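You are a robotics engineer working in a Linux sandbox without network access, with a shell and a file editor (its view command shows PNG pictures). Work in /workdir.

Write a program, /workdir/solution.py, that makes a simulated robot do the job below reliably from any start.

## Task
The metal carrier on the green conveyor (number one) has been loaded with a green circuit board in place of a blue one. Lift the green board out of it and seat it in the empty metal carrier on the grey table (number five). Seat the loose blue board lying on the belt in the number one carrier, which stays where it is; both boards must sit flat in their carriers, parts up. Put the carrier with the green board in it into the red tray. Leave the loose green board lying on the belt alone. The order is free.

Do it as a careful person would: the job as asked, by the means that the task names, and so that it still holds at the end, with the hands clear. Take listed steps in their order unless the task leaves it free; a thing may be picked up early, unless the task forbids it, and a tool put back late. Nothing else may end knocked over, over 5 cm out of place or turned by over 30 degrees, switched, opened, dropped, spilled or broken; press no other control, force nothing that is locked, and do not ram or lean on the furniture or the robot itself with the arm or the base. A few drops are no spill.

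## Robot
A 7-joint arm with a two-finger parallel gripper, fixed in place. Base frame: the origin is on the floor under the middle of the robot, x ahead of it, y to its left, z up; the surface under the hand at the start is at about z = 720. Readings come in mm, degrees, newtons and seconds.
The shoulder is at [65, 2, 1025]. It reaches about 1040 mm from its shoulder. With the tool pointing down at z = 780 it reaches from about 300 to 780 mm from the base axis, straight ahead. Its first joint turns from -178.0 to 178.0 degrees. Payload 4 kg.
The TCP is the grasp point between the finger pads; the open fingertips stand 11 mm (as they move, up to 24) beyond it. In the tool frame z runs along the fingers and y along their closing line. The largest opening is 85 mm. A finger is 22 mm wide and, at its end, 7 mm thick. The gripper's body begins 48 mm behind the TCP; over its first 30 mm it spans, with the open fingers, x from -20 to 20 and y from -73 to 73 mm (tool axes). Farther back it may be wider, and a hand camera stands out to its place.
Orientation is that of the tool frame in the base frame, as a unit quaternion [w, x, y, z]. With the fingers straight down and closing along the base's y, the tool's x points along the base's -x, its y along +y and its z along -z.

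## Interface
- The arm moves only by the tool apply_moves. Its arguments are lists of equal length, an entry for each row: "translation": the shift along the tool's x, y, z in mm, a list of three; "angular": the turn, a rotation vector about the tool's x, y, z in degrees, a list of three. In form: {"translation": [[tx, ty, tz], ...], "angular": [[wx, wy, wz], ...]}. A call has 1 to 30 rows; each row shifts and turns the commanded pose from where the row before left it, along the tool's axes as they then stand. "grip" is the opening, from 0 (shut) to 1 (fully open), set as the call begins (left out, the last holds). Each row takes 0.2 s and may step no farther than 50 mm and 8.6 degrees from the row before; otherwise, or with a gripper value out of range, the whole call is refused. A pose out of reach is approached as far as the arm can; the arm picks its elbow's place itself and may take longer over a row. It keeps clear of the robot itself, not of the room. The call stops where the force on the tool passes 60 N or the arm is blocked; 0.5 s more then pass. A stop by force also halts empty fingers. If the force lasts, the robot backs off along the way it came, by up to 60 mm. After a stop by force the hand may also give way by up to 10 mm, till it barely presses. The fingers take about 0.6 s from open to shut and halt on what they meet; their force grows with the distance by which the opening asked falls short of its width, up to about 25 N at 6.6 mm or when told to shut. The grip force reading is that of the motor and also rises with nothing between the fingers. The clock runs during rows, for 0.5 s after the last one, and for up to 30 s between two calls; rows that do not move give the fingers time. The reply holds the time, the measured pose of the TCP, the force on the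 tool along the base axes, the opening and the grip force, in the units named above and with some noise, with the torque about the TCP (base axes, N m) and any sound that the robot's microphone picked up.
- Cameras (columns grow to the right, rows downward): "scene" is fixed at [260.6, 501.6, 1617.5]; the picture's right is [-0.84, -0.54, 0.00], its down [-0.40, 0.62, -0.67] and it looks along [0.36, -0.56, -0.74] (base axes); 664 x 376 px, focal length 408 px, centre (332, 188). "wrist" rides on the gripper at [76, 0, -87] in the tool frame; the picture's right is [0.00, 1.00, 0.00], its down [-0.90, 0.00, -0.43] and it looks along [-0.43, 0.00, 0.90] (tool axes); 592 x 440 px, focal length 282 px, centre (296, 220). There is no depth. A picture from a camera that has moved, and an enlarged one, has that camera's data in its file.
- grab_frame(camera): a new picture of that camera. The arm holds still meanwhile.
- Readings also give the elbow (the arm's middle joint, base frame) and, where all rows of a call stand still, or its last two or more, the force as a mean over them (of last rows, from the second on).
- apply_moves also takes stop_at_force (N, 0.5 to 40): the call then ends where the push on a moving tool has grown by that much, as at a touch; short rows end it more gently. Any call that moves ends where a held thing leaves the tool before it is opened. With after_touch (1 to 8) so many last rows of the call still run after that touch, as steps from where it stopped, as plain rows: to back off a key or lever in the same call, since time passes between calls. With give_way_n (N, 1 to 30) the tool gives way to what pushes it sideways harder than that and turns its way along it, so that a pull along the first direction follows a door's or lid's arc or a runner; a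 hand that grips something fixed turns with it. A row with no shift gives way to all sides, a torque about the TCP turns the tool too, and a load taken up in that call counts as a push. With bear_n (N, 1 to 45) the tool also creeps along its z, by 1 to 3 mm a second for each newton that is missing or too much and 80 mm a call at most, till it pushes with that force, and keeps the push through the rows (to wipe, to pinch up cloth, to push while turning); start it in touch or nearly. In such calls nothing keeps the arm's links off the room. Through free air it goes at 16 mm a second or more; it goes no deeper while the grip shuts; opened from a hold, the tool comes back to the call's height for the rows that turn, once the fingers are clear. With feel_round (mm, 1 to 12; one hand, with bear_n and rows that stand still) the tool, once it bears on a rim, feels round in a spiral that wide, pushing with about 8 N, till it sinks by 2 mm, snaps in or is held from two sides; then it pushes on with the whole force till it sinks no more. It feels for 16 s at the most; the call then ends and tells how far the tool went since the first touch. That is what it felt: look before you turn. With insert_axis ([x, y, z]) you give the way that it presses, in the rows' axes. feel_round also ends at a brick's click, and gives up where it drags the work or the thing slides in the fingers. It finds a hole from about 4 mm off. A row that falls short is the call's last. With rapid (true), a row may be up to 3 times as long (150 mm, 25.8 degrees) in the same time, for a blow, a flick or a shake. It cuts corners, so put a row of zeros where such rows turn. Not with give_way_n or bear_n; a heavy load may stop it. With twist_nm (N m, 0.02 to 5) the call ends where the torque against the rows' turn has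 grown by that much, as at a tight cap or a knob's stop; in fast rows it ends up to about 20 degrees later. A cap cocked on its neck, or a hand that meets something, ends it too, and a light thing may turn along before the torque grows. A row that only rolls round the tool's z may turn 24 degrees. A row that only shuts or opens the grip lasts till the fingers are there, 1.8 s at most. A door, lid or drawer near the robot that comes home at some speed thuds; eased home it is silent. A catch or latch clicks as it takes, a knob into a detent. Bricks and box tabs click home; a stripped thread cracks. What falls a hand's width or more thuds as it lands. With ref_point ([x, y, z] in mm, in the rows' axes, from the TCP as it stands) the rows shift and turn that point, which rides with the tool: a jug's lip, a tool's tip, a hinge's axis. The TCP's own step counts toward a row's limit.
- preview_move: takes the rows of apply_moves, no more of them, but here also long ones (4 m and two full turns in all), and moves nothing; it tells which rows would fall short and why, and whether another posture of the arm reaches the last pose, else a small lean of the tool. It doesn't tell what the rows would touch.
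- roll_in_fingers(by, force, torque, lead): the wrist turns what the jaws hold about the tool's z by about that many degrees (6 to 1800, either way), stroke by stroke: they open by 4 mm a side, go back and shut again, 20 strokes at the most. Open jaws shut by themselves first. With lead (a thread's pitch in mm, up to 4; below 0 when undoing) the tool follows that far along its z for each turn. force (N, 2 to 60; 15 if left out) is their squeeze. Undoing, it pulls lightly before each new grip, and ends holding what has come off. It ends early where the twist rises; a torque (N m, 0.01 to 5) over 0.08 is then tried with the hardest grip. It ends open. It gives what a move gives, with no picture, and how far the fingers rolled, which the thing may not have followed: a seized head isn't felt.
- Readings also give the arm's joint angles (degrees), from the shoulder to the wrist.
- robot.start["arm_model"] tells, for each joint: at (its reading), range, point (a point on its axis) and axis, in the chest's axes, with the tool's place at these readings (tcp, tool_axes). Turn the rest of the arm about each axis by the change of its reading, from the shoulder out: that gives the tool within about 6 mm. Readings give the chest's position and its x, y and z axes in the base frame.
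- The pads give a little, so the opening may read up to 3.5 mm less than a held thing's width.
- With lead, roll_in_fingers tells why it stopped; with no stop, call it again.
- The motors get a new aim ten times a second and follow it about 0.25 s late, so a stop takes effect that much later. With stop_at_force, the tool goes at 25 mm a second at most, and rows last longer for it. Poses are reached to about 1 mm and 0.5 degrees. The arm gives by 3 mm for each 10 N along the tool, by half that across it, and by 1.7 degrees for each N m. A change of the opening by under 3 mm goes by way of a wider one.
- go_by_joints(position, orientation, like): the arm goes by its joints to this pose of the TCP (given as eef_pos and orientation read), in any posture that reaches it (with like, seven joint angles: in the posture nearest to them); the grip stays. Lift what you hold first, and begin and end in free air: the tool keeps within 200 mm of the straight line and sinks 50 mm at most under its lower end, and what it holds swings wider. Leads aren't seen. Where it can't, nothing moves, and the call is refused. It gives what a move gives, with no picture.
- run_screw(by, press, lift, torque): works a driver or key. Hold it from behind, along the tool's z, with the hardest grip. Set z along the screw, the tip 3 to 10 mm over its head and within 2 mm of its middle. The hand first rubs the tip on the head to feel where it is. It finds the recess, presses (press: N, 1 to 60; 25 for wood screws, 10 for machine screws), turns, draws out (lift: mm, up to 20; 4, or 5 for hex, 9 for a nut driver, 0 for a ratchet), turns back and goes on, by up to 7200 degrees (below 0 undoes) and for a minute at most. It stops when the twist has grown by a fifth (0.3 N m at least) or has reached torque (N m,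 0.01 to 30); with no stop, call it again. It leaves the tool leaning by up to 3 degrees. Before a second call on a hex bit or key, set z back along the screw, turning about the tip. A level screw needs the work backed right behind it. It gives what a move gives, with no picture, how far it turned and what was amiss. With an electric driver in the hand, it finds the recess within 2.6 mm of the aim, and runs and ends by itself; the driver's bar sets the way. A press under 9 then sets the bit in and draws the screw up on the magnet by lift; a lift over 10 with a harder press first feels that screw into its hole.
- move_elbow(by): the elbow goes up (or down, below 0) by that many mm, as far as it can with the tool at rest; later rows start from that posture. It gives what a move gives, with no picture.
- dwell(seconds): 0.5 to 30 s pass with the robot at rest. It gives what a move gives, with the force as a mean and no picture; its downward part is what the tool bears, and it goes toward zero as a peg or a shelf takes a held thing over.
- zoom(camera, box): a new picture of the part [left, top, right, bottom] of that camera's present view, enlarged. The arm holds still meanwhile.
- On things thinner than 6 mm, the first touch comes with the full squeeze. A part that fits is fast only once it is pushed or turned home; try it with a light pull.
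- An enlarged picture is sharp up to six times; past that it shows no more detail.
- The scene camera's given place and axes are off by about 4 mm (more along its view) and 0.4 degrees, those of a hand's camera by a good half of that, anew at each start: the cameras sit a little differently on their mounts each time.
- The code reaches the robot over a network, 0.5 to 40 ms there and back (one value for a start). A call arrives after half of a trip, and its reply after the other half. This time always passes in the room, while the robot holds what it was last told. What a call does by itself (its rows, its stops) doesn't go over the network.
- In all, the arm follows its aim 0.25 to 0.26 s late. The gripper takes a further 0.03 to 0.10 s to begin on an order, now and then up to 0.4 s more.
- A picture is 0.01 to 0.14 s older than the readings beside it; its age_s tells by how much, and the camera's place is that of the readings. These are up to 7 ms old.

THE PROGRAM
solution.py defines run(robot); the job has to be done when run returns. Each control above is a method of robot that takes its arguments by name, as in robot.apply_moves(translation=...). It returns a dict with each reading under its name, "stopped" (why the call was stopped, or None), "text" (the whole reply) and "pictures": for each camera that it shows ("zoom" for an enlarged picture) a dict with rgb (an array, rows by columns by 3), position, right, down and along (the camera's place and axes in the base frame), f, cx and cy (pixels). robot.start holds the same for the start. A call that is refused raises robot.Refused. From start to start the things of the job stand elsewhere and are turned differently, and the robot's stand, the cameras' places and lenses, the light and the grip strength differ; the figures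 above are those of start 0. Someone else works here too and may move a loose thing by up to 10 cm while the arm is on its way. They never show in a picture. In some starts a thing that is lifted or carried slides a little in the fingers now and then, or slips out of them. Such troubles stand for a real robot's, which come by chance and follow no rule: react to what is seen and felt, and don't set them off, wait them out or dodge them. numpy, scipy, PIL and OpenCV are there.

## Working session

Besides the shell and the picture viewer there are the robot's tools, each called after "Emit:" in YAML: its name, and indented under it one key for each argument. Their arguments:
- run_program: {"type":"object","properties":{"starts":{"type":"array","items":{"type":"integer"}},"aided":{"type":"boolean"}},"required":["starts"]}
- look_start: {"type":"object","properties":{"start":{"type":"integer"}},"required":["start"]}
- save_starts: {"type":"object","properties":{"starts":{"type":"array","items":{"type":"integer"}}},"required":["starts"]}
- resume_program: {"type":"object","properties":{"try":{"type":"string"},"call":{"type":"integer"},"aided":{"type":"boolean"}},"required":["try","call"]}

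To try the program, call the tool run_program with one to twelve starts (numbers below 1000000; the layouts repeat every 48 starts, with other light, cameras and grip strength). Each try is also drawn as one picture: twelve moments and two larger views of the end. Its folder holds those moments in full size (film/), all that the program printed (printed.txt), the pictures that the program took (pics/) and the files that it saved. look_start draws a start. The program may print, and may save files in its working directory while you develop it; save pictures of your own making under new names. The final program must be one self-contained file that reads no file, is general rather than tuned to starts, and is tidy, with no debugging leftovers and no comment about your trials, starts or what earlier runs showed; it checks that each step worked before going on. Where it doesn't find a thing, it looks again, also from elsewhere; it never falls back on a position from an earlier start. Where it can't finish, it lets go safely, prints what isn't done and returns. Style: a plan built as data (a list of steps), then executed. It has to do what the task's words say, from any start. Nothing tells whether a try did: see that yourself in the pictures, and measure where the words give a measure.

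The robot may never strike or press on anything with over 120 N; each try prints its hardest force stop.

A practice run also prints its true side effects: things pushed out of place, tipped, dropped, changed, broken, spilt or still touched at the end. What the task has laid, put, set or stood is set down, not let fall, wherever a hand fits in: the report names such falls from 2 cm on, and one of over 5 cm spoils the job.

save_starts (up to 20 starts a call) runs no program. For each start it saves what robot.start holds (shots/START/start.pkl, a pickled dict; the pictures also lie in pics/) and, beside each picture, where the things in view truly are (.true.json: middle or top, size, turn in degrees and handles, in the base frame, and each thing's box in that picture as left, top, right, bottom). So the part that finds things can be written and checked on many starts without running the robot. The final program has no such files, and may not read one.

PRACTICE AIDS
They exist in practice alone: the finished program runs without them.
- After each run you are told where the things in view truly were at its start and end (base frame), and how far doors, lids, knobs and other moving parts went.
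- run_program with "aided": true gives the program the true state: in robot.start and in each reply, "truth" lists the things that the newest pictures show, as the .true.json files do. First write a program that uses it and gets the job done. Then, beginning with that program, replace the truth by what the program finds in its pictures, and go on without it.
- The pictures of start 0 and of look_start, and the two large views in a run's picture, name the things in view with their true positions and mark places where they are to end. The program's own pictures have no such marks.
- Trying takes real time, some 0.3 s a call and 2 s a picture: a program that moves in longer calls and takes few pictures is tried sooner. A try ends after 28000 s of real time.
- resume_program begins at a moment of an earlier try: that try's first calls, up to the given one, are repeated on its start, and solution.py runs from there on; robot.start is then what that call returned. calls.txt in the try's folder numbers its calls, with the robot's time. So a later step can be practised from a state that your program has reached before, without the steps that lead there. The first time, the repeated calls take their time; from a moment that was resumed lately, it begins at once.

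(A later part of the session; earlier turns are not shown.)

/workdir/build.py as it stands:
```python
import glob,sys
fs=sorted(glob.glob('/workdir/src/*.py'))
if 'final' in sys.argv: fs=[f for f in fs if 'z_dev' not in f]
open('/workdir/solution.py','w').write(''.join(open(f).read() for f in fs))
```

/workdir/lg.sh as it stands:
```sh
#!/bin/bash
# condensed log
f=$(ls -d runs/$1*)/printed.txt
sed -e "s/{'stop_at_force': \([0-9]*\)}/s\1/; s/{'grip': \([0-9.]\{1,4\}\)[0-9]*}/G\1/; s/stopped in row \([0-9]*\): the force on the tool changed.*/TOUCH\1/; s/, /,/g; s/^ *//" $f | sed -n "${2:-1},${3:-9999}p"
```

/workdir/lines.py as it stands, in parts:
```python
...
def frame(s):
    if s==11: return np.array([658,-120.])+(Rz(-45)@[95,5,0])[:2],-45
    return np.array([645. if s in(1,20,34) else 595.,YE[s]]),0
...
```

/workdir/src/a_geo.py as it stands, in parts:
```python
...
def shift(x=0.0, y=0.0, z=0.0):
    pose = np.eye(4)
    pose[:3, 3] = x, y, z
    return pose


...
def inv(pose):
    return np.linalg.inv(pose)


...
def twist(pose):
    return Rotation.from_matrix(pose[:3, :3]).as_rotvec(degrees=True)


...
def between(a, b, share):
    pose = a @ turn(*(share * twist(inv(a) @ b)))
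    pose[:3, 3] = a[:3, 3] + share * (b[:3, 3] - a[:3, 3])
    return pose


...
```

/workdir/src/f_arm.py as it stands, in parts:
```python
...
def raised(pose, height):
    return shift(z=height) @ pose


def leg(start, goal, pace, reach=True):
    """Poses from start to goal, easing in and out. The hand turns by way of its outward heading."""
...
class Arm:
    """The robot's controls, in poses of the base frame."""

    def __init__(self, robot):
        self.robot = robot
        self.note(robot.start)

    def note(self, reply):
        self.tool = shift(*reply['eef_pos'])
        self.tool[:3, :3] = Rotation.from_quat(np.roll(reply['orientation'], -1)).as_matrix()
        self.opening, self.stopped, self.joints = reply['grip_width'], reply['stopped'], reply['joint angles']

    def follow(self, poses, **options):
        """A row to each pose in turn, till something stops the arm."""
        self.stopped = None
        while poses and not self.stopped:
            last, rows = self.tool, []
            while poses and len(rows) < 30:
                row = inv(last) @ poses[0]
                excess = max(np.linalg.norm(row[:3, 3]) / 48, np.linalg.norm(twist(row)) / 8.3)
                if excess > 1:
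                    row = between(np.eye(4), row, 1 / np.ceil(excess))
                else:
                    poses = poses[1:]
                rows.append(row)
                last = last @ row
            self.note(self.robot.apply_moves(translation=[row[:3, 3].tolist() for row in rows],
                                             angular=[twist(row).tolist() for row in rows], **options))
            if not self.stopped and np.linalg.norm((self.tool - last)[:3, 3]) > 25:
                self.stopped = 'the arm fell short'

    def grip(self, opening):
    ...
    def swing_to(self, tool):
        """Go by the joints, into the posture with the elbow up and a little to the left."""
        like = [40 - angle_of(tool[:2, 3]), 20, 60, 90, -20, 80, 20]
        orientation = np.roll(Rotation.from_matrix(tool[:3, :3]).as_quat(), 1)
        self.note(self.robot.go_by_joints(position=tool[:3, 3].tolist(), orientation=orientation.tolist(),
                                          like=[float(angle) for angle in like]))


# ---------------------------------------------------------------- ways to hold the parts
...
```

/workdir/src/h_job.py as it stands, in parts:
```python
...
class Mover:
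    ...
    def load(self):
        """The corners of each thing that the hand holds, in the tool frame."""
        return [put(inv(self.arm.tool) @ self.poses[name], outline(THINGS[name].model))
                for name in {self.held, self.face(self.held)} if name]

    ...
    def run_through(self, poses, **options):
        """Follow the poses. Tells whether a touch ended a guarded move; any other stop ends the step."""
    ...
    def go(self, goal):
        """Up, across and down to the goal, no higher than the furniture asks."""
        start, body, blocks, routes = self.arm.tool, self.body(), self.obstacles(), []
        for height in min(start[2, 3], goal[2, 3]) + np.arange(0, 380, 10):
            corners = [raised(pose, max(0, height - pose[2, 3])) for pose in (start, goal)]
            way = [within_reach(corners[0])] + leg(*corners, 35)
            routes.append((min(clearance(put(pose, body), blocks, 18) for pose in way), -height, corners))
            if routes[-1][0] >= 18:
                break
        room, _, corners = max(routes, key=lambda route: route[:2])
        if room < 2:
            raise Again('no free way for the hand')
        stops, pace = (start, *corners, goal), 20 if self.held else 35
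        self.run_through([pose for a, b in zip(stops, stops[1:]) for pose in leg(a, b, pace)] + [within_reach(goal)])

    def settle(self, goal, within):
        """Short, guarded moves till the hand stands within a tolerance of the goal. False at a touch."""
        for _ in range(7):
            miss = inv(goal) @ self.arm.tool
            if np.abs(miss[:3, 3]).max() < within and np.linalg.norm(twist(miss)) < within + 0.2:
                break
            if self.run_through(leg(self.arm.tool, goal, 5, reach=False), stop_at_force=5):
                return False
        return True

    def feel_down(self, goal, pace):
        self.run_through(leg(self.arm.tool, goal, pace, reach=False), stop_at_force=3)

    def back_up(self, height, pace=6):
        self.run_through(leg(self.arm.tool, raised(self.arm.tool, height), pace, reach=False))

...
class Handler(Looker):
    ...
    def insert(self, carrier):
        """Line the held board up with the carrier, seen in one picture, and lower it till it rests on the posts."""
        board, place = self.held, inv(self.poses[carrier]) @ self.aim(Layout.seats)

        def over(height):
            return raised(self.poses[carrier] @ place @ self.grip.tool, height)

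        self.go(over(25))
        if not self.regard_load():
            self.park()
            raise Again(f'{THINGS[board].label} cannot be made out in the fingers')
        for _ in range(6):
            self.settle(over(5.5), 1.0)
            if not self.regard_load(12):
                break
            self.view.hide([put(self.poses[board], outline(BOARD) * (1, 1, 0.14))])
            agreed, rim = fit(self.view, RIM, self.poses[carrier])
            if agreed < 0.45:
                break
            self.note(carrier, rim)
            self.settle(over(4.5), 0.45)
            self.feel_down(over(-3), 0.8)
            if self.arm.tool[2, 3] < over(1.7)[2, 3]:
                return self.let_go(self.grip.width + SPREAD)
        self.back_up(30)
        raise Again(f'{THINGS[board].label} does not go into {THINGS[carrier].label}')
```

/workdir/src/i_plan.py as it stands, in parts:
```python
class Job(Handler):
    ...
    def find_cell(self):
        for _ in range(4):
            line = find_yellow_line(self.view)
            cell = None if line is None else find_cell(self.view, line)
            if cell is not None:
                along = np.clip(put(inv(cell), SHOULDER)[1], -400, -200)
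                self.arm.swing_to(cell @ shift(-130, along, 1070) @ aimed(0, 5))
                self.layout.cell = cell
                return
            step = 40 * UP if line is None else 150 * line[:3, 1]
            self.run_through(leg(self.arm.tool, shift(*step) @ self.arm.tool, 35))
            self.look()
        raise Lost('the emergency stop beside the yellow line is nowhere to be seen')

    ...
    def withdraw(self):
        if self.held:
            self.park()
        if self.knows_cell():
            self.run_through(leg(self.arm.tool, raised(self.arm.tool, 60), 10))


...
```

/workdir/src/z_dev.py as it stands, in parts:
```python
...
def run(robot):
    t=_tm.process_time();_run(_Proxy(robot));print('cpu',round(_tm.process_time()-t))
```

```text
TILTS = [(0, 0), (14, 0), (-14, 0), (0, 14), (0, -14), (0, 26), (0, -26)]


def outline(model):
    x, y, z = model.size
    return cuboid((-x / 2, x / 2), (-y / 2, y / 2), (0, z))


def underside(model):
    return outline(model)[::2]


NEAR_CLAMP = [(123, -530, 66, 70, 45, 892), (157, -559, 38, 46, 0, 880), (145, -475, 48, 104, 0, 864),
              (120, -495, 24, 24, 0, 914), (148, -528, 24, 24, 0, 914)]
FAR_CLAMP = [(372, -228, 66, 70, 45, 892), (324, -202, 42, 46, 0, 880), (358, -273, 88, 96, 0, 864),
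             (378, -244, 75, 26, -42, 914), (375, -138, 54, 78, 0, 877)]
FURNITURE = ([(4.5, -459, 8, 750, 0, 822), (-45, 169, 204, 446, 0, 793), (0, 0, 48, 48, 0, 815),
              (27, -850, 45, 50, 0, 1400), (-190, -875, 410, 60, 0, 1100),
              (98, -100, 78, 1500, 0, 897), (146, -100, 20, 1500, 0, 854), (400, -100, 112, 1500, 0, 854)]
             + [(x, y + along, *rest) for along in (0, 500) for x, y, *rest in NEAR_CLAMP]
             + [(x, y + along, *rest) for along in (0, -500) for x, y, *rest in FAR_CLAMP])
LOW_AIR = [(-200, -100, 400, 1500, 0, TABLE + 25), (250, -100, 190, 1500, 0, BELT + 5)]


def blocks_at(pose, blocks):
    blocks = np.array(blocks, float)
    blocks[:, :2] = put(pose, blocks[:, :3] * (1, 1, 0))[:, :2]
    blocks[:, 4] += yaw_of(pose)
0 five 0.01 -> 0.47/w2L0m0.50 d48 seat 1.00/w54L25m1.00 tray 0.62/w68L0m1.00 0,0,80 | blue 0.84 seat 0.84/w54L25m0.84 0.7s
1 five 0.92 seat 1.00/w54L25m1.00 tray 0.57/w68L12m0.92 0,-0,90 | blue 0.04 -> 0.33/w6L25m0.54 d59 t-26 seat 0.68/w54L30m0.95 3.1s
2 five 0.11 -> 0.94/w68L0m1.00 d13 seat 1.00/w54L25m1.00 tray 0.62/w68L0m1.00 0,0,80 | blue 0.00 -> 0.57/w6L25m0.75 d149 t-49 seat 0.95/w54L30m0.95 2.9s
3 five 0.05 -> 0.95/w68L0m1.00 d17 seat 1.00/w54L25m1.00 tray 0.62/w68L0m1.00 0,-0,80 | blue 0.85 seat 0.85/w54L40m0.85 1.5s
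4 five 0.92 seat 1.00/w54L25m1.00 tray 0.57/w68L12m0.92 0,-0,90 | blue 0.85 seat 0.85/w54L40m0.85 0.3s
5 five 1.00 seat 1.00/w54L25m1.00 tray 0.62/w68L0m1.00 0,0,80 | blue 0.00 -> 0.64/w6L30m0.75 d82 t9 seat 0.95/w54L30m0.95 1.3s
6 five 0.00 -> 0.93/w68L0m1.00 d10 seat 1.00/w54L25m1.00 tray 0.62/w68L0m1.00 -0,-0,80 | blue 0.85 seat 0.85/w54L40m0.85 1.5s
7 five 1.00 seat 1.00/w54L25m1.00 tray 0.57/w68L12m0.92 0,0,90 | blue 0.00 -> 0.68/w6L25m0.80 d62 t-34 seat 0.95/w54L30m0.95 1.2s
8 five 0.02 -> 0.81/w68L12m0.92 d42 seat 0.95/w54L30m0.95 tray 0.62/w68L0m1.00 0,0,80 | blue 0.24 -> 0.73/w6L25m0.80 d20 t-19 seat 0.95/w54L30m0.95 3.2s
9 five 0.92 seat 1.00/w54L25m1.00 tray 0.57/w68L12m0.92 0,-0,90 | blue 0.00 -> 0.70/w6L25m0.80 d42 t28 seat 0.95/w54L30m0.95 1.0s
10 five 0.00 -> 0.47/w2L0m0.50 d57 seat 1.00/w54L25m1.00 tray 0.35/w68L0m0.70 -10,0,90 | blue 1.00 seat 1.00/w54L25m1.00 1.3s
11 five 0.87 seat 0.87/w54L35m0.90 tray 0.62/w68L0m1.00 0,0,80 | blue 0.90 seat 0.90/w54L35m0.90 0.7s
12 five 0.58 seat 0.58/w54L20m0.79 tray 0.62/w68L0m1.00 0,0,80 | blue 0.00 -> 0.74/w6L25m0.80 d30 t40 seat 1.00/w54L25m1.00 0.8s
13 five 0.92 seat 1.00/w54L25m1.00 tray 0.57/w68L12m0.92 0,0,90 | blue 0.00 -> 0.51/w6L35m0.70 d195 t-38 seat 0.95/w54L30m0.95 2.7s
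14 five 1.00 seat 1.00/w54L25m1.00 tray 0.62/w68L0m1.00 0,-0,80 | blue 1.00 seat 1.00/w54L25m1.00 0.5s
15 five 1.00 seat 1.00/w54L25m1.00 tray 0.33/w68L12m0.92 -0,0,0 | blue 0.80 seat 0.80/w54L45m0.80 1.5s
16 five 0.01 -> 0.48/w2L0m0.50 d28 seat 1.00/w54L25m1.00 tray 0.62/w68L0m1.00 0,0,80 | blue 1.00 seat 1.00/w54L25m1.00 0.5s
17 five 0.03 -> 0.92/w68L0m1.00 d9 seat 0.95/w54L30m0.95 tray 0.62/w68L0m1.00 0,0,80 | blue 0.00 -> 0.68/w6L25m0.80 d61 t39 seat 0.95/w54L30m0.95 5.4s
18 five 1.00 seat 1.00/w54L25m1.00 tray 0.62/w68L0m1.00 0,0,80 | blue 0.95 seat 0.95/w54L30m0.95 0.6s
19 five 0.92 seat 1.00/w54L25m1.00 tray 0.57/w68L12m0.92 0,0,90 | blue 0.00 -> 0.66/w6L25m0.78 d43 t52 seat 0.95/w54L30m0.95 1.5s
20 five 0.18 -> 0.90/w68L0m1.00 d12 seat 0.95/w54L30m0.95 tray 0.62/w68L0m1.00 -0,0,80 | blue 0.00 -> 0.46/w6L30m0.75 d92 t40 seat 0.70/w54L45m0.70 6.1s
21 five 1.00 seat 1.00/w54L25m1.00 tray 0.62/w68L0m1.00 -0,0,80 | blue 0.36 -> 0.40/w6L30m0.47 d133 t-21 seat 1.00/w54L25m1.00 1.9s
22 five 0.95 seat 0.95/w54L30m0.95 tray 0.62/w68L0m1.00 0,0,80 | blue 0.90 seat 0.90/w54L35m0.90 0.4s
23 five 1.00 seat 1.00/w54L25m1.00 tray 0.62/w68L0m1.00 -0,0,80 | blue 0.00 -> 0.75/w6L25m0.80 d16 t41 seat 1.00/w54L25m1.00 0.8s
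24 five 0.02 -> 0.91/w68L0m1.00 d9 seat 0.95/w54L30m0.95 tray 0.62/w68L0m1.00 0,-0,80 | blue 0.95 seat 0.95/w54L30m0.95 4.2s
25 five 1.00 seat 1.00/w54L25m1.00 tray 0.57/w68L12m0.92 0,-0,90 | blue 0.00 -> 0.67/w6L25m0.80 d62 t-50 seat 0.95/w54L30m0.95 1.3s
26 five 0.00 -> 0.48/w2L0m0.50 d33 seat 1.00/w54L25m1.00 tray 0.62/w68L0m1.00 0,0,80 | blue 0.00 -> 0.70/w6L25m0.80 d63 t51 seat 1.00/w54L25m1.00 1.6s
27 five 0.00 -> 0.87/w68L0m1.00 d13 seat 0.90/w54L35m0.90 tray 0.62/w68L0m1.00 0,0,80 | blue 0.85 seat 0.85/w54L40m0.85 6.7s
28 five 0.47 seat 0.89/w54L35m0.90 tray 0.32/w68L12m0.51 0,0,90 | blue 0.00 -> 0.75/w6L25m0.80 d14 t48 seat 1.00/w54L25m1.00 0.7s
29 five 0.88 seat 0.96/w54L25m1.00 tray 0.57/w68L12m0.92 -0,0,90 | blue 0.19 -> 0.70/w6L25m0.80 d72 t-5 seat 0.95/w54L30m0.95 1.3s
30 five 0.76 seat 0.80/w54L25m1.00 tray 0.58/w68L0m0.94 0,-0,80 | blue 1.00 seat 1.00/w54L25m1.00 0.5s
31 five 0.98 seat 0.98/w54L25m1.00 tray 0.62/w68L0m1.00 0,0,80 | blue 0.95 seat 0.95/w54L30m0.95 0.4s
32 five 0.95 seat 0.95/w54L30m0.95 tray 0.62/w68L0m1.00 0,0,80 | blue 0.85 seat 0.85/w54L40m0.85 0.4s
33 five 0.00 -> 0.44/w2L0m0.50 d6 seat 0.95/w54L30m0.95 tray 0.62/w68L0m1.00 0,0,80 | blue 0.95 seat 0.95/w54L30m0.95 5.7s
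34 five 0.34 -> 0.45/w2L0m0.50 d39 seat 0.95/w54L30m0.95 tray 0.62/w68L0m1.00 -0,0,80 | blue 0.00 -> 0.40/w6L35m0.70 d65 t-48 seat 0.64/w54L45m0.64 3.3s
35 five 0.92 seat 1.00/w54L25m1.00 tray 0.57/w68L12m0.92 0,-0,90 | blue 0.00 -> 0.69/w6L25m0.80 d76 t53 seat 1.00/w54L25m1.00 1.1s
36 five 1.00 seat 1.00/w54L25m1.00 tray 0.57/w68L12m0.92 0,0,90 | blue 0.00 -> 0.27/w70L40m0.40 d20 t32 seat 0.71/w54L45m0.71 2.6s
37 five 0.92 seat 1.00/w54L25m1.00 tray 0.57/w68L12m0.92 -0,-0,90 | blue 0.80 seat 0.80/w54L45m0.80 0.4s
38 five 0.01 -> 0.95/w68L0m1.00 d23 seat 1.00/w54L25m1.00 tray 0.62/w68L0m1.00 0,0,80 | blue 0.04 -> 0.37/w70L40m0.40 d10 t23 seat 0.95/w54L30m0.95 2.4s
39 five 1.00 seat 1.00/w54L25m1.00 tray 0.57/w68L12m0.92 0,0,90 | blue 0.84 seat 0.84/w54L25m0.84 0.4s
```

```bash
cd /workdir; python3 build.py; python3 -c "import solution"
```

```text
(no output)
```

Emit:
run_program:
  starts: [0,2]

```text
start 0: the program ran to its end; ended at 242 s after 145 calls; force stops 0; side effects: none; picture: runs/011_start0/film.png
truly, at the start (base frame, mm): circuit board middle [853.0, -48.0, 878.0], turned -90.0 degrees; seat of the number five carrier top [541.0, 173.0, 743.0], turned -34.0 degrees; circuit board middle [805.0, 259.0, 857.0], turned 140.0 degrees; seat of the number one carrier top [853.0, -48.0, 873.0], turned -90.0 degrees; number five board carrier middle [541.0, 173.0, 733.0], turned -34.0 degrees; reject tray top [470.0, -133.0, 723.0], turned -85.0 degrees; right switch lead middle [674.0, -83.0, 853.0]; right cylinder cable middle [682.0, -41.0, 851.0]; reject tray middle [470.0, -133.0, 737.0], turned -85.0 degrees
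truly, at the end (base frame, mm): circuit board middle [469.0, -134.0, 752.0], turned 175.0 degrees; seat of the number five carrier top [470.0, -135.0, 747.0], turned 175.0 degrees; circuit board middle [852.0, -48.0, 878.0], turned 90.0 degrees; seat of the number one carrier top [853.0, -48.0, 873.0], turned -90.0 degrees; number five board carrier middle [470.0, -135.0, 737.0], turned 175.0 degrees; reject tray top [470.0, -133.0, 723.0], turned -85.0 degrees; number one board carrier middle [853.0, -48.0, 863.0], turned -90.0 degrees; right near clamp jaw middle [739.0, -65.0, 870.0], slid to 0.3 (shut 0.0, open 60.0); right cylinder cable middle [682.0, -41.0, 851.0]; right switch lead middle [674.0, -83.0, 853.0]; right far clamp jaw middle [938.0, -222.0, 870.0], slid to 0.0 (shut 0.0, open 55.0); right amplifier lead middle [686.0, 93.0, 814.0]; circuit board middle [832.0, -375.0, 857.0], turned -82.0 degrees; left far clamp jaw middle [939.0, 278.0, 870.0], slid to 0.0 (shut 0.0, open 55.0)
truly, parts that move: right near clamp jaw slides from 0 (shut) to 60 (open) mm: 0.3 at the start, 0.3 to 0.3 on the way, 0.3 at the end; left far clamp jaw slides from 0 (shut) to 55 (open) mm: 0 at the start, 0 to 0 on the way, 0 at the end; right far clamp jaw slides from 0 (shut) to 55 (open) mm: 0 at the start, 0 to 0 on the way, 0 at the end; left near clamp jaw slides from 0 (shut) to 60 (open) mm: 0.3 at the start, 0.3 to 0.3 on the way, 0.3 at the end
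0) s2.9
    #126 t213 n1 {'stop_at_force': 5} [849.1, -46.8, 904.7] F[0.5, -0.6, -0.5] g53.4 q[8, 59, 36, 47, -41, 57, 23]  
    #127 t214 n1 {'stop_at_force': 5} [849.1, -48.5, 904.8] F[-0.2, 0.5, -0.7] g53.4 q[8, 59, 37, 47, -41, 57, 22]  
    #128 t214 n1 {'stop_at_force': 5} [849.7, -48.0, 904.4] F[0.8, 0.3, 0.0] g53.4 q[8, 59, 37, 47, -41, 57, 22]  
    #129 t215 n1 {'stop_at_force': 5} [847.9, -47.1, 904.4] F[-0.5, 0.8, -0.2] g53.4 q[8, 59, 37, 48, -41, 57, 23]  
    #130 t216 n1 {'stop_at_force': 5} [849.2, -49.1, 903.1] F[0.5, 1.0, 0.8] g53.4 q[8, 59, 37, 48, -41, 57, 22]  
    #131 t217 n1 {'stop_at_force': 5} [849.2, -47.7, 905.3] F[1.1, 0.2, -0.3] g53.4 q[8, 60, 37, 46, -40, 58, 21]  
    #132 t217 n1 {'stop_at_force': 5} [848.9, -46.6, 903.9] F[0.3, -0.2, 0.0] g53.4 q[8, 59, 37, 48, -41, 57, 22]  
    #133 t220 n15 {'stop_at_force': 3} [849.7, -47.8, 899.8] F[0.9, -0.2, 0.7] g53.4 q[8, 59, 36, 48, -41, 57, 22] stopped in row 12: the force on the tool changed by as much  
    #134 t222 n3 {'grip': 0.7929411764705883} [850.3, -47.2, 899.9] F[0.1, -0.2, 0.3] g67.4 q[8, 60, 36, 47, -41, 57, 22]  
    #135 t224 n10  [850.0, -47.6, 936.1] F[0.4, 0.1, 0.0] g67.4 q[7, 58, 37, 44, -39, 61, 20]  
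    #136 t226 n5  [821.4, -46.2, 960.5] F[-0.6, -0.5, 0.0] g67.4 q[9, 52, 37, 52, -38, 60, 22]  
    L32 board q0.87 (851.9 -48.3 873.0 y90.1 t0.2) from (852.1 -48.4 873.1 y90.1 t0.1) s3.2
    L33 rim q0.88 (852.8 -48.2 850.0 y90.0 t0.0) from (851.9 -48.3 850.0 y90.0 t0.0) s2.9
inspect the work
    #138 t227 n3 {'grip': 1.0} [821.5, -46.0, 960.5] F[-0.1, -0.7, 0.4] g85.2 q[10, 52, 37, 52, -38, 60, 22]  
    #139 t232 n20  [461.4, -131.6, 927.9] F[-0.9, -0.1, -1.4] g85.2 q[20, 12, 45, 128, -33, 20, 34]  
    L34 tray q0.98 (469.9 -133.6 720.0 y-85.2 t0.0) from (469.3 -133.7 720.0 y-85.0 t0.0) s1.9
    #141 t234 n8  [499.5, -144.0, 833.2] F[0.5, -0.2, -0.8] g85.2 q[-20, 28, -3, 127, -65, -1, 66]  
    L35 board q0.84 (469.3 -134.2 747.2 y175.1 t0.2) from (469.0 -134.3 747.0 y175.1 t0.0) s3.5
    L36 rim q0.80 (469.8 -134.9 724.0 y174.9 t0.0) from (469.3 -134.2 724.0 y175.1 t0.0) s3.2
    #143 t239 n23  [822.5, -42.3, 961.2] F[-0.2, 0.1, 0.3] g85.2 q[11, 53, 39, 52, -38, 60, 18]  
    L37 board q0.88 (851.5 -48.5 872.8 y90.0 t0.2) from (851.9 -48.3 873.0 y90.0 t0.0) s3.1
    L38 rim q0.97 (852.4 -48.4 850.0 y90.0 t0.0) from (851.5 -48.5 850.0 y90.0 t0.0) s2.8
    #145 t242 n10  [822.2, -42.5, 1019.0] F[-0.2, 0.8, -0.7] g85.2 q[10, 51, 42, 43, -38, 68, 14]  
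cpu 20

start 2: the program ran to its end; ended at 274 s after 144 calls; force stops 0; side effects: none; picture: runs/011_start2/film.png
truly, at the start (base frame, mm): circuit board middle [853.0, 42.0, 878.0], turned -90.0 degrees; seat of the number five carrier top [457.0, 80.0, 743.0], turned -53.0 degrees; circuit board middle [805.0, 357.0, 857.0], turned -161.0 degrees; seat of the number one carrier top [853.0, 42.0, 873.0], turned -90.0 degrees; number five board carrier middle [457.0, 80.0, 733.0], turned -53.0 degrees; reject tray top [459.0, -132.0, 723.0], turned 111.0 degrees; right switch lead middle [674.0, -183.0, 853.0]; right cylinder cable middle [682.0, -141.0, 851.0]; reject tray middle [459.0, -132.0, 737.0], turned 111.0 degrees; right fibre loop middle [690.0, -240.0, 829.0]; right near clamp jaw middle [739.0, -165.0, 870.0], slid to 0.3 (shut 0.0, open 60.0); right amplifier lead middle [686.0, -7.0, 814.0]
truly, at the end (base frame, mm): circuit board middle [459.0, -133.0, 752.0], turned -169.0 degrees; seat of the number five carrier top [459.0, -133.0, 747.0], turned -169.0 degrees; circuit board middle [853.0, 43.0, 878.0], turned 90.0 degrees; seat of the number one carrier top [853.0, 42.0, 873.0], turned -90.0 degrees; number five board carrier middle [459.0, -133.0, 737.0], turned -169.0 degrees; reject tray top [459.0, -132.0, 723.0], turned 111.0 degrees; number one board carrier middle [853.0, 42.0, 863.0], turned -90.0 degrees; left far clamp jaw middle [939.0, 178.0, 870.0], slid to 0.0 (shut 0.0, open 55.0); right amplifier lead middle [686.0, -7.0, 814.0]; right near clamp jaw middle [739.0, -165.0, 870.0], slid to 0.3 (shut 0.0, open 60.0); right cylinder cable middle [682.0, -141.0, 851.0]; right switch lead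 middle [674.0, -183.0, 853.0]; left near clamp jaw middle [739.0, 335.0, 870.0], slid to 0.3 (shut 0.0, open 60.0); circuit board middle [832.0, -285.0, 857.0], turned -82.0 degrees
truly, parts that move: right near clamp jaw slides from 0 (shut) to 60 (open) mm: 0.3 at the start, 0.3 to 0.3 on the way, 0.3 at the end; left far clamp jaw slides from 0 (shut) to 55 (open) mm: 0 at the start, 0 to 0 on the way, 0 at the end; left near clamp jaw slides from 0 (shut) to 60 (open) mm: 0.3 at the start, 0.3 to 0.3 on the way, 0.3 at the end; right far clamp jaw slides from 0 (shut) to 55 (open) mm: 0 at the start, 0 to 0 on the way, 0 at the end; red emergency stop slides from 0 (shut) to 8 (open) mm: 0 at the start, 0 to 0 on the way, 0 at the end; black stop button slides from 0 (shut) to 5 (open) mm: -0 at the start, -0 to -0 on the way, -0 at the end; green start button slides from 0 (shut) to 5 (open) mm: -0 at the start, -0 to -0 on the way, -0 at the end
t0.0) s2.9
    #125 t244 n1 {'stop_at_force': 5} [851.5, 44.0, 903.8] F[-0.5, -0.6, -0.1] g53.5 q[18, 62, 46, 45, -46, 60, 15]  
    #126 t245 n1 {'stop_at_force': 5} [852.0, 41.8, 905.3] F[1.1, -0.2, 0.7] g53.5 q[18, 62, 46, 45, -46, 60, 15]  
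    #127 t246 n1 {'stop_at_force': 5} [851.8, 43.0, 903.3] F[-0.3, -0.6, -1.7] g53.5 q[18, 62, 46, 46, -46, 60, 15]  
    #128 t247 n1 {'stop_at_force': 5} [851.1, 42.2, 904.6] F[0.3, -1.0, -0.1] g53.5 q[18, 62, 46, 45, -46, 60, 15]  
    #129 t248 n1 {'stop_at_force': 5} [851.2, 43.0, 905.0] F[0.4, 0.0, -0.9] g53.5 q[18, 61, 46, 46, -46, 60, 15]  
    #130 t248 n1 {'stop_at_force': 5} [851.4, 42.8, 904.7] F[0.3, -1.0, -0.2] g53.5 q[18, 61, 46, 46, -46, 60, 15]  
    #131 t249 n1 {'stop_at_force': 5} [853.0, 42.8, 903.8] F[-0.4, 0.1, -0.7] g53.5 q[18, 62, 46, 45, -46, 60, 15]  
    #132 t252 n15 {'stop_at_force': 3} [851.4, 43.3, 899.7] F[-0.8, -0.2, 1.2] g53.5 q[19, 62, 47, 46, -47, 60, 16] stopped in row 12: the force on the tool changed by as much  
    #133 t253 n3 {'grip': 0.7941176470588235} [852.0, 42.6, 899.9] F[0.3, 0.0, -0.1] g67.3 q[18, 62, 47, 46, -47, 60, 16]  
    #134 t256 n10  [852.2, 41.7, 935.1] F[0.5, -0.4, -0.4] g67.3 q[18, 60, 48, 42, -45, 64, 14]  
    #135 t258 n5  [820.6, 43.4, 959.1] F[-1.0, 0.1, 0.0] g67.3 q[21, 54, 48, 53, -44, 61, 17]  
    L33 board q0.83 (853.5 42.9 872.9 y89.7 t0.1) from (853.3 42.8 872.9 y89.8 t0.1) s3.2
    L34 rim q0.99 (853.8 42.3 850.0 y89.7 t0.0) from (853.5 42.9 850.0 y89.7 t0.0) s2.9
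inspect the work
    #137 t259 n3 {'grip': 1.0} [820.6, 43.4, 958.9] F[-0.1, -0.3, 0.0] g85.3 q[21, 54, 48, 53, -44, 61, 17]  
    #138 t264 n22  [461.6, -132.9, 924.0] F[0.3, 0.9, -0.5] g85.3 q[26, 14, 54, 129, -42, 21, 42]  
    L35 tray q0.98 (459.9 -131.8 720.0 y-69.3 t0.0) from (459.5 -132.3 720.0 y-69.2 t0.0) s1.7
    #140 t266 n6  [481.0, -142.0, 881.8] F[1.0, -0.1, -0.8] g85.3 q[10, 21, 37, 128, -60, 16, 59]  
    L36 board q0.74 (460.2 -132.9 747.1 y-168.8 t0.2) from (460.2 -133.1 747.0 y-168.8 t0.0) s3.1
    L37 rim q0.97 (460.1 -133.4 724.0 y-168.8 t0.0) from (460.1 -132.9 724.0 y-168.8 t0.0) s2.8
    #142 t271 n21  [821.8, 42.0, 959.2] F[0.0, 0.4, -0.1] g85.3 q[20, 54, 45, 52, -44, 61, 20]  
    L38 board q0.82 (853.5 43.0 872.9 y89.7 t0.0) from (853.5 42.9 873.0 y89.7 t0.0) s3.1
    L39 rim q0.98 (853.7 42.3 850.0 y89.7 t0.0) from (853.5 43.0 850.0 y89.7 t0.0) s2.8
    #144 t274 n10  [822.0, 41.7, 1018.6] F[0.3, 0.1, -1.4] g85.3 q[18, 52, 46, 43, -41, 70, 16]  
cpu 31
```

```bash
cd /workdir; ./lg.sh 011_start0 | grep -v '^#\|^sweep' | cut -c1-130; echo; ./lg.sh 011_start2 | grep -v '^#\|^sweep\|^L' | cut -c1-130
```

```text
find the cell
find the parts
L1 carrier q0.91 (543.3 174.3 719.5 y-34.2 t0.0) from (543.2 174.5 720.0 y-34.6 t0.0) s2.6
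L2 tray q0.89 (470.4 -132.0 720.0 y-85.2 t0.0) from (472.7 -128.3 720.0 y-84.7 t0.0) s2.4
L3 board q0.83 (854.7 -46.9 873.0 y-90.2 t0.1) from (854.3 -47.6 873.0 y-90.0 t0.0) s3.2
L4 board q0.81 (807.6 260.3 851.5 y139.5 t0.2) from (808.1 260.9 851.0 y139.1 t0.0) s3.0
L5 board q0.33 (860.9 -55.7 848.9 y-90.4 t2.8) from (856.8 -50.3 851.0 y-90.0 t0.0) s3.2
L6 board q0.11 (926.9 -46.1 845.6 y-0.7 t1.1) from (926.8 -44.1 851.0 y0.0 t0.0) s4.1
calibrate the hand camera
L7 board q0.87 (853.4 -45.5 873.0 y-90.2 t0.1) from (854.7 -46.9 873.0 y-90.1 t0.0) s2.8
L8 board q0.89 (855.2 -46.6 873.2 y-90.2 t0.1) from (854.7 -46.9 873.0 y-90.1 t0.0) s3.2
L9 board q0.85 (856.1 -48.4 873.3 y-90.1 t0.1) from (854.7 -46.9 873.0 y-90.1 t0.0) s2.9
make room round carrier five
PICK five w2 m0.50 at (543.3 174.2 720.0 y-34.2 t0.0) tool (516.0 192.7 754.9 y-124.2 t0.0)
L10 carrier q0.91 (541.0 172.6 720.3 y-34.1 t0.1) from (543.3 174.2 720.0 y-34.2 t0.0) s3.1
L11 carrier q0.80 (492.6 182.0 764.6 y-30.3 t0.4) from (491.7 182.1 764.3 y-30.3 t0.3) s3.0
INHAND True [0.9  0.32 0.3 ] [ 0.04  0.18 -0.03]
L12 carrier q0.84 (492.4 182.8 720.0 y-30.3 t0.1) from (492.7 182.8 720.0 y-30.3 t0.0) s2.9
seat the green board in carrier five
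PICK green w54 m1.00 at (853.0 -48.5 873.0 y-90.2 t0.0) tool (851.3 -49.0 900.5 y179.8 t25.0)
L13 board q0.88 (853.2 -48.4 872.9 y-90.2 t0.0) from (853.0 -48.5 873.0 y-90.2 t0.0) s3.2
L14 carrier q0.83 (492.6 182.7 720.0 y-30.3 t0.1) from (492.5 182.8 720.0 y-30.3 t0.0) s2.8
L15 board q0.82 (492.8 182.0 769.1 y-30.5 t0.3) from (493.2 182.2 769.0 y-30.5 t0.3) s3.2
INHAND True [-0.25 -0.33  0.1 ] [-0.01 -0.04  0.  ]
L16 board q0.85 (493.3 183.1 748.9 y-30.1 t0.2) from (493.3 183.0 749.0 y-30.0 t0.1) s3.4
INHAND True [ 0.    0.12 -0.14] [ 0.02  0.14 -0.09]
L17 rim q0.86 (493.1 183.2 720.0 y-30.3 t0.0) from (492.6 182.7 720.0 y-30.3 t0.0) s2.9
L18 board q0.87 (492.6 181.7 743.0 y-30.0 t0.0) from (492.6 181.8 743.3 y-30.1 t0.3) s3.2
L19 rim q0.85 (492.2 182.6 720.0 y-30.2 t0.0) from (492.6 181.7 720.0 y-30.0 t0.0) s2.9
put carrier five into the red tray
PICK five w68 m1.00 at (492.6 181.7 720.0 y-30.0 t0.0) tool (492.6 181.7 745.1 y-120.0 t0.0)
L20 board q0.84 (492.5 181.6 743.4 y-29.9 t0.0) from (492.6 181.7 743.0 y-30.0 t0.0) s3.4
L21 tray q0.98 (469.4 -133.7 720.0 y-85.0 t0.0) from (470.3 -132.0 720.0 y-85.3 t0.0) s1.9
L22 board q0.78 (468.9 -134.0 790.5 y174.6 t0.5) from (469.2 -133.8 790.3 y174.6 t0.2) s3.6
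INHAND True [0.4  0.42 0.22] [ 0.24 -0.2  -0.01]
L23 board q0.86 (469.0 -134.3 747.1 y175.1 t0.1) from (469.1 -134.2 747.0 y175.0 t0.0) s3.2
L24 rim q0.87 (469.4 -135.0 724.0 y174.9 t0.0) from (469.0 -134.3 724.0 y175.1 t0.0) s2.9
seat the blue board in carrier one
PICK blue w54 m0.93 at (807.7 260.7 851.0 y139.5 t0.0) tool (806.2 259.7 878.5 y-130.5 t25.0)
L25 board q0.90 (805.2 258.4 851.6 y139.6 t0.1) from (807.7 260.7 851.0 y139.5 t0.0) s3.2
L26 carrier q0.94 (852.4 -48.8 849.8 y-90.1 t0.0) from (853.0 -48.5 850.0 y-90.2 t0.0) s2.9
L27 board q0.82 (852.0 -50.3 901.2 y89.7 t0.4) from (851.7 -50.1 900.5 y89.9 t0.3) s3.2
INHAND True [-0.17 -0.3   0.69] [-0.05  0.08 -0.2 ]
L28 board q0.83 (851.7 -49.4 878.5 y89.6 t0.4) from (851.6 -49.3 878.6 y89.6 t0.4) s3.4
INHAND True [-0.14 -0.09 -0.06] [0.06 0.02 0.01]
L29 rim q0.67 (851.4 -48.0 850.0 y-90.3 t0.0) from (852.3 -48.7 850.0 y-90.2 t0.0) s2.9
L30 board q0.83 (851.3 -47.8 878.1 y89.7 t0.2) from (851.4 -47.7 878.2 y89.7 t0.1) s3.5
INHAND True [-0.08  0.03 -0.13] [ 0.07  0.02 -0.  ]
L31 rim q0.66 (851.5 -48.5 850.0 y-90.1 t0.0) from (851.4 -48.0 850.0 y-90.3 t0.0) s2.9
L32 board q0.87 (851.9 -48.3 873.0 y90.1 t0.2) from (852.1 -48.4 873.1 y90.1 t0.1) s3.2
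L33 rim q0.88 (852.8 -48.2 850.0 y90.0 t0.0) from (851.9 -48.3 850.0 y90.0 t0.0) s2.9
inspect the work
L34 tray q0.98 (469.9 -133.6 720.0 y-85.2 t0.0) from (469.3 -133.7 720.0 y-85.0 t0.0) s1.9
L35 board q0.84 (469.3 -134.2 747.2 y175.1 t0.2) from (469.0 -134.3 747.0 y175.1 t0.0) s3.5
L36 rim q0.80 (469.8 -134.9 724.0 y174.9 t0.0) from (469.3 -134.2 724.0 y175.1 t0.0) s3.2
L37 board q0.88 (851.5 -48.5 872.8 y90.0 t0.2) from (851.9 -48.3 873.0 y90.0 t0.0) s3.1
L38 rim q0.97 (852.4 -48.4 850.0 y90.0 t0.0) from (851.5 -48.5 850.0 y90.0 t0.0) s2.8
cpu 20

find the cell
find the parts
calibrate the hand camera
make room round carrier five
PICK five w68 m1.00 at (457.4 79.4 720.0 y-52.8 t0.0) tool (457.4 79.4 745.1 y-142.8 t0.0)
INHAND True [ 1.14 -0.41  0.27] [ 0.03 -0.22 -0.14]
seat the green board in carrier five
PICK green w54 m1.00 at (853.8 42.1 873.0 y-90.0 t0.0) tool (852.1 41.6 900.5 y180.0 t25.0)
INHAND True [-0.04  0.06  0.32] [ 0.03  0.04 -0.28]
INHAND True [-0.31  0.08  0.1 ] [-0.03  0.    0.15]
put carrier five into the red tray
PICK five w68 m1.00 at (471.9 59.9 720.0 y-29.8 t0.0) tool (471.9 59.9 745.1 y-119.8 t0.0)
INHAND True [-0.97 -0.16  0.5 ] [ 0.02  0.28 -0.09]
lay the blue board ready
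PICK blue w6 m0.76 at (805.1 356.4 851.0 y-161.3 t0.0) tool (818.5 318.6 882.3 y-161.3 t25.0)
INHAND True [-0.39 -0.71 -0.02] [ 1.88  0.61 -0.39]
seat the blue board in carrier one
PICK blue w54 m1.00 at (831.9 159.8 851.0 y135.1 t0.0) tool (830.3 158.9 878.5 y-134.9 t25.0)
INHAND True [ 1.09 -0.3   0.12] [-0.06 -0.2   0.19]
INHAND True [-0.4   0.15  0.12] [ 0.01 -0.12  0.01]
inspect the work
cpu 31
```

View /workdir/runs/011_start2/film.png

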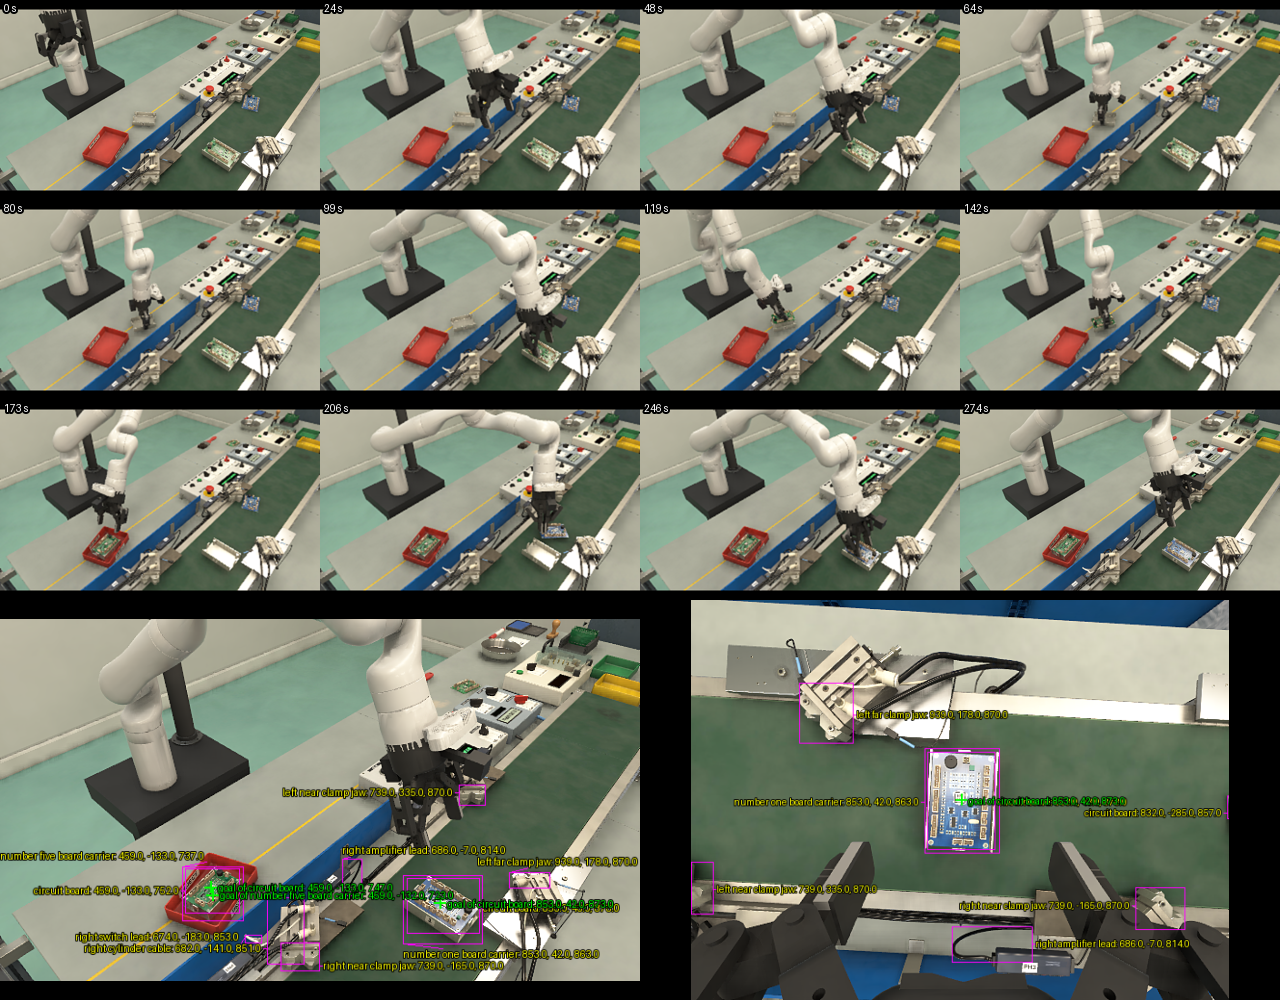

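```bash
cd /workdir; ls runs/011_start2 | grep -v '^L'; sed -n 26,32p runs/011_start2/calls.txt | cut -c1-400
```

```text
calls.txt
film
film.png
pics
printed.txt
solution.py
26 61.8 s apply_moves
27 64.0 s apply_moves
28 65.3 s apply_moves
29 66.0 s apply_moves
30 67.4 s apply_moves
31 69.3 s apply_moves
32 74.0 s apply_moves
```

```bash
cd /workdir; cat > solution.py <<'EOF'
import numpy as np, pickle
from scipy.spatial.transform import Rotation as R
def run(robot):
    out=[];last=[robot.start]
    def mv(tag,rows,**k):
        r=robot.apply_moves(translation=rows,angular=[[0,0,0]]*len(rows),**k)
        M=R.from_quat(np.roll(last[0]['orientation'],-1));M2=R.from_quat(np.roll(r['orientation'],-1))
        d=M.inv().apply(np.subtract(r['eef_pos'],last[0]['eef_pos']))-np.sum(rows,0)
        out.append((tag,np.sum(rows,0),d,(M.inv()*M2).as_rotvec(degrees=True),r['eef_pos']));last[0]=r
    rng=np.random.default_rng(0)
    for i in range(15): mv('zero',[[0,0,0]])
    for i in range(20): mv('small',[(rng.normal(size=3)*.7).tolist()],stop_at_force=5)
    for i in range(20): mv('smallplain',[(rng.normal(size=3)*.7).tolist()])
    for i in range(20): mv('tiny',[(rng.normal(size=3)*.15).tolist()])
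    for i in range(20): mv('small+rest',[(rng.normal(size=3)*.7).tolist(),[0,0,0],[0,0,0],[0,0,0]])
    for i in range(16): mv('down',[[0,0,.5*(-1)**(i+1)]]*14,stop_at_force=3)
    pickle.dump(out,open('exp.pkl','wb'))
EOF
```

```text
(no output)
```

Emit:
resume_program:
  try: "011_start2"
  call: 12

```text
start 2: the program ran to its end; ended at 168 s after 111 calls; force stops 0; side effects: none; picture: runs/012_start2/film.png
truly, at the start (base frame, mm): circuit board middle [853.0, 42.0, 878.0], turned -90.0 degrees; seat of the number five carrier top [457.0, 80.0, 743.0], turned -53.0 degrees; circuit board middle [805.0, 357.0, 857.0], turned -161.0 degrees; seat of the number one carrier top [853.0, 42.0, 873.0], turned -90.0 degrees; number five board carrier middle [457.0, 80.0, 733.0], turned -53.0 degrees; reject tray top [459.0, -132.0, 723.0], turned 111.0 degrees; right switch lead middle [674.0, -183.0, 853.0]; right cylinder cable middle [682.0, -141.0, 851.0]; reject tray middle [459.0, -132.0, 737.0], turned 111.0 degrees; right fibre loop middle [690.0, -240.0, 829.0]; right near clamp jaw middle [739.0, -165.0, 870.0], slid to 0.3 (shut 0.0, open 60.0); right amplifier lead middle [686.0, -7.0, 814.0]
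truly, at the end (base frame, mm): circuit board middle [853.0, 42.0, 878.0], turned -90.0 degrees; seat of the number five carrier top [457.0, 80.0, 743.0], turned -53.0 degrees; circuit board middle [805.0, 357.0, 857.0], turned -161.0 degrees; seat of the number one carrier top [853.0, 42.0, 873.0], turned -90.0 degrees; number five board carrier middle [457.0, 80.0, 733.0], turned -53.0 degrees; reject tray top [459.0, -132.0, 723.0], turned 111.0 degrees; right near clamp jaw middle [739.0, -165.0, 870.0], slid to 0.3 (shut 0.0, open 60.0); right cylinder cable middle [682.0, -141.0, 851.0]; number one board carrier middle [853.0, 42.0, 863.0], turned -90.0 degrees; right switch lead middle [674.0, -183.0, 853.0]; right amplifier lead middle [686.0, -7.0, 814.0]; circuit board middle [832.0, -285.0, 857.0], turned -82.0 degrees; left second amplifier lead middle [691.0, 183.0, 846.0]; left far clamp jaw middle [939.0, 178.0, 870.0], slid to 0.0 (shut 0.0, open 55.0); right far clamp jaw middle [938.0, -322.0, 870.0], slid to 0.0 (shut 0.0, open 55.0); left switch lead middle [674.0, 317.0, 853.0]
truly, parts that move: right near clamp jaw slides from 0 (shut) to 60 (open) mm: 0.3 at the start, 0.3 to 0.3 on the way, 0.3 at the end; left far clamp jaw slides from 0 (shut) to 55 (open) mm: 0 at the start, 0 to 0 on the way, 0 at the end; right far clamp jaw slides from 0 (shut) to 55 (open) mm: 0 at the start, 0 to 0 on the way, 0 at the end
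```

```bash
cd /workdir; python3 - <<'EOF'
import pickle,numpy as np
o=pickle.load(open('runs/012_start2/exp.pkl','rb'))
np.set_printoptions(precision=2,suppress=True,linewidth=160)
for tag in dict.fromkeys(x[0] for x in o):
    d=np.array([x[2] for x in o if x[0]==tag]);r=np.array([x[3] for x in o if x[0]==tag]);c=np.array([x[1] for x in o if x[0]==tag])
    dd=d-d.mean(0)
    print(tag,'mean',d.mean(0),'sd',d.std(0),'lag1',(dd[1:]*dd[:-1]).sum(0)/(dd*dd).sum(0),'cum sd',np.cumsum(d,0).std(0),'rot sd',r.std(0),'gain',((d+c)*c).sum()/max((c*c).sum(),1e-9))
    if tag in('zero','down'): print(np.cumsum(d,0).T)
EOF
```

```text
zero mean [0. 0. 0.] sd [0.   0.05 0.  ] lag1 [-0.5 -0.5 -0.5] cum sd [0.   0.03 0.  ] rot sd [0. 0. 0.] gain 0.0
[[ 0.   0.   0.  -0.   0.   0.   0.   0.   0.   0.  -0.   0.   0.   0.   0. ]
 [ 0.   0.   0.  -0.1  0.   0.   0.   0.   0.   0.  -0.1  0.   0.   0.   0. ]
 [ 0.   0.   0.  -0.   0.   0.   0.   0.   0.   0.  -0.   0.   0.   0.   0. ]]
small mean [-0.03  0.04 -0.02] sd [0.58 0.53 0.51] lag1 [-0.33 -0.32 -0.4 ] cum sd [0.48 0.39 0.46] rot sd [0.04 0.05 0.03] gain 0.9774818677007673
smallplain mean [ 0.05  0.02 -0.05] sd [0.63 0.71 0.5 ] lag1 [-0.29 -0.78 -0.39] cum sd [0.48 0.44 0.37] rot sd [0.   0.04 0.  ] gain 0.8434177936849891
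tiny mean [-0.04 -0.01  0.08] sd [0.29 0.25 0.4 ] lag1 [-0.09 -0.22 -0.04] cum sd [0.34 0.21 0.51] rot sd [0.02 0.02 0.01] gain 0.40400389879248455
small+rest mean [ 0.04 -0.01 -0.07] sd [0.57 0.47 0.38] lag1 [-0.52 -0.57 -0.02] cum sd [0.35 0.34 0.49] rot sd [0. 0. 0.] gain 0.8003241155670864
down mean [0.01 0.06 0.05] sd [0.67 0.54 0.75] lag1 [-0.46 -0.56 -0.69] cum sd [0.43 0.4  0.46] rot sd [0.03 0.   0.01] gain 1.05988898096586
[[ 0.1   0.29  1.04 -0.47  0.23  0.71  0.14  0.11  0.23  0.41 -0.17  0.04 -0.21  0.09  1.27  0.15]
 [-0.48 -0.1   0.12 -1.    0.22 -0.1   0.12 -0.2  -0.38 -0.    0.32 -0.19  0.22  0.21  0.11  0.91]
 [ 0.29  1.02 -0.04  1.21  0.02 -0.1  -0.25  0.94 -0.21  0.53 -0.06 -0.09  0.47  0.27  0.63  0.85]]
```

```bash
cd /workdir; cat > ed.py <<'EOF'
def sub(f,a,b,n=1):
    f='/workdir/src/'+f;s=open(f).read(); assert s.count(a)>=1,(f,a); assert n==0 or s.count(a)==n,(f,a,s.count(a)); open(f,'w').write(s.replace(a,b))
EOF
python3 - <<'EOF'
from ed import sub
sub('f_arm.py','''    """The robot's controls, in poses of the base frame."""

    def __init__(self, robot):
        self.robot = robot
        self.note(robot.start)
''','''    """The robot's controls, in poses of the base frame. tool is the measured pose, aim the commanded one."""

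    def __init__(self, robot):
        self.robot = robot
        self.note(robot.start)
        self.aim = self.tool
''')
sub('f_arm.py',"self.opening, self.stopped, self.joints = reply['grip_width'], reply['stopped'], reply['joint angles']","self.opening, self.stopped = reply['grip_width'], reply['stopped']")
sub('f_arm.py',"last, rows = self.tool, []","last, rows = self.aim, []")
sub('f_arm.py','''            if not self.stopped and np.linalg.norm((self.tool - last)[:3, 3]) > 25:
                self.stopped = 'the arm fell short'
''','''            miss = np.linalg.norm((self.tool - last)[:3, 3])
            self.aim = self.tool if self.stopped or miss > 2.5 else between(last, self.tool, 0.3)
            if not self.stopped and miss > 25:
                self.stopped = 'the arm fell short'
''')
sub('f_arm.py','''like=[float(angle) for angle in like]))
''','''like=[float(angle) for angle in like]))
        self.aim = self.tool
''')
sub('h_job.py',"start, body, blocks, routes = self.arm.tool,","start, body, blocks, routes = self.arm.aim,")
sub('h_job.py','''        for _ in range(7):
            miss = inv(goal) @ self.arm.tool
            if np.abs(miss[:3, 3]).max() < within and np.linalg.norm(twist(miss)) < within + 0.2:
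                break
            if self.run_through(leg(self.arm.tool, goal, 5, reach=False), stop_at_force=5):
                return False
        return True
''','''        for _ in range(5):
            if self.run_through(leg(self.arm.aim, goal, 5, reach=False) or [goal], stop_at_force=5):
                return False
            if np.abs((self.arm.tool - goal)[:3, 3]).max() < within:
                break
        return True
''')
sub('h_job.py',"leg(self.arm.tool, goal, pace, reach=False), stop_at_force=3","leg(self.arm.aim, goal, pace, reach=False), stop_at_force=3")
sub('h_job.py',"leg(self.arm.tool, raised(self.arm.tool, height), pace, reach=False)","leg(self.arm.aim, raised(self.arm.aim, height), pace, reach=False)")
sub('h_job.py',"self.settle(over(5.5), 1.0)","self.settle(over(6), 1.2)")
sub('h_job.py',"self.settle(over(4.5), 0.45)","self.settle(over(5), 0.8)")
sub('i_plan.py',"leg(self.arm.tool, shift(*step) @ self.arm.tool, 35)","leg(self.arm.aim, shift(*step) @ self.arm.aim, 35)")
sub('i_plan.py',"leg(self.arm.tool, raised(self.arm.tool, 60), 10)","leg(self.arm.aim, raised(self.arm.aim, 60), 10)")
sub('z_dev.py',"_n=[0]","""_n=[0]
import builtins as _b
_log=open('log.txt','w',buffering=1)
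def print(*a):
    _b.print(*a,file=_log)
    if str(a[0]).startswith(('  did','  giv','NOT','could')): _b.print(*a)""")
sub('z_dev.py',"    t=_tm.process_time();_run","    global _log\n    _log=open('log.txt','w',buffering=1);t=_tm.process_time();_run")
sub('z_dev.py',"_log=open('log.txt','w',buffering=1)\ndef","_log=None\ndef")
EOF
sed -i 's#/printed.txt#/log.txt#' lg.sh; python3 build.py; python3 -c "import solution"
```

```text
(no output)
```

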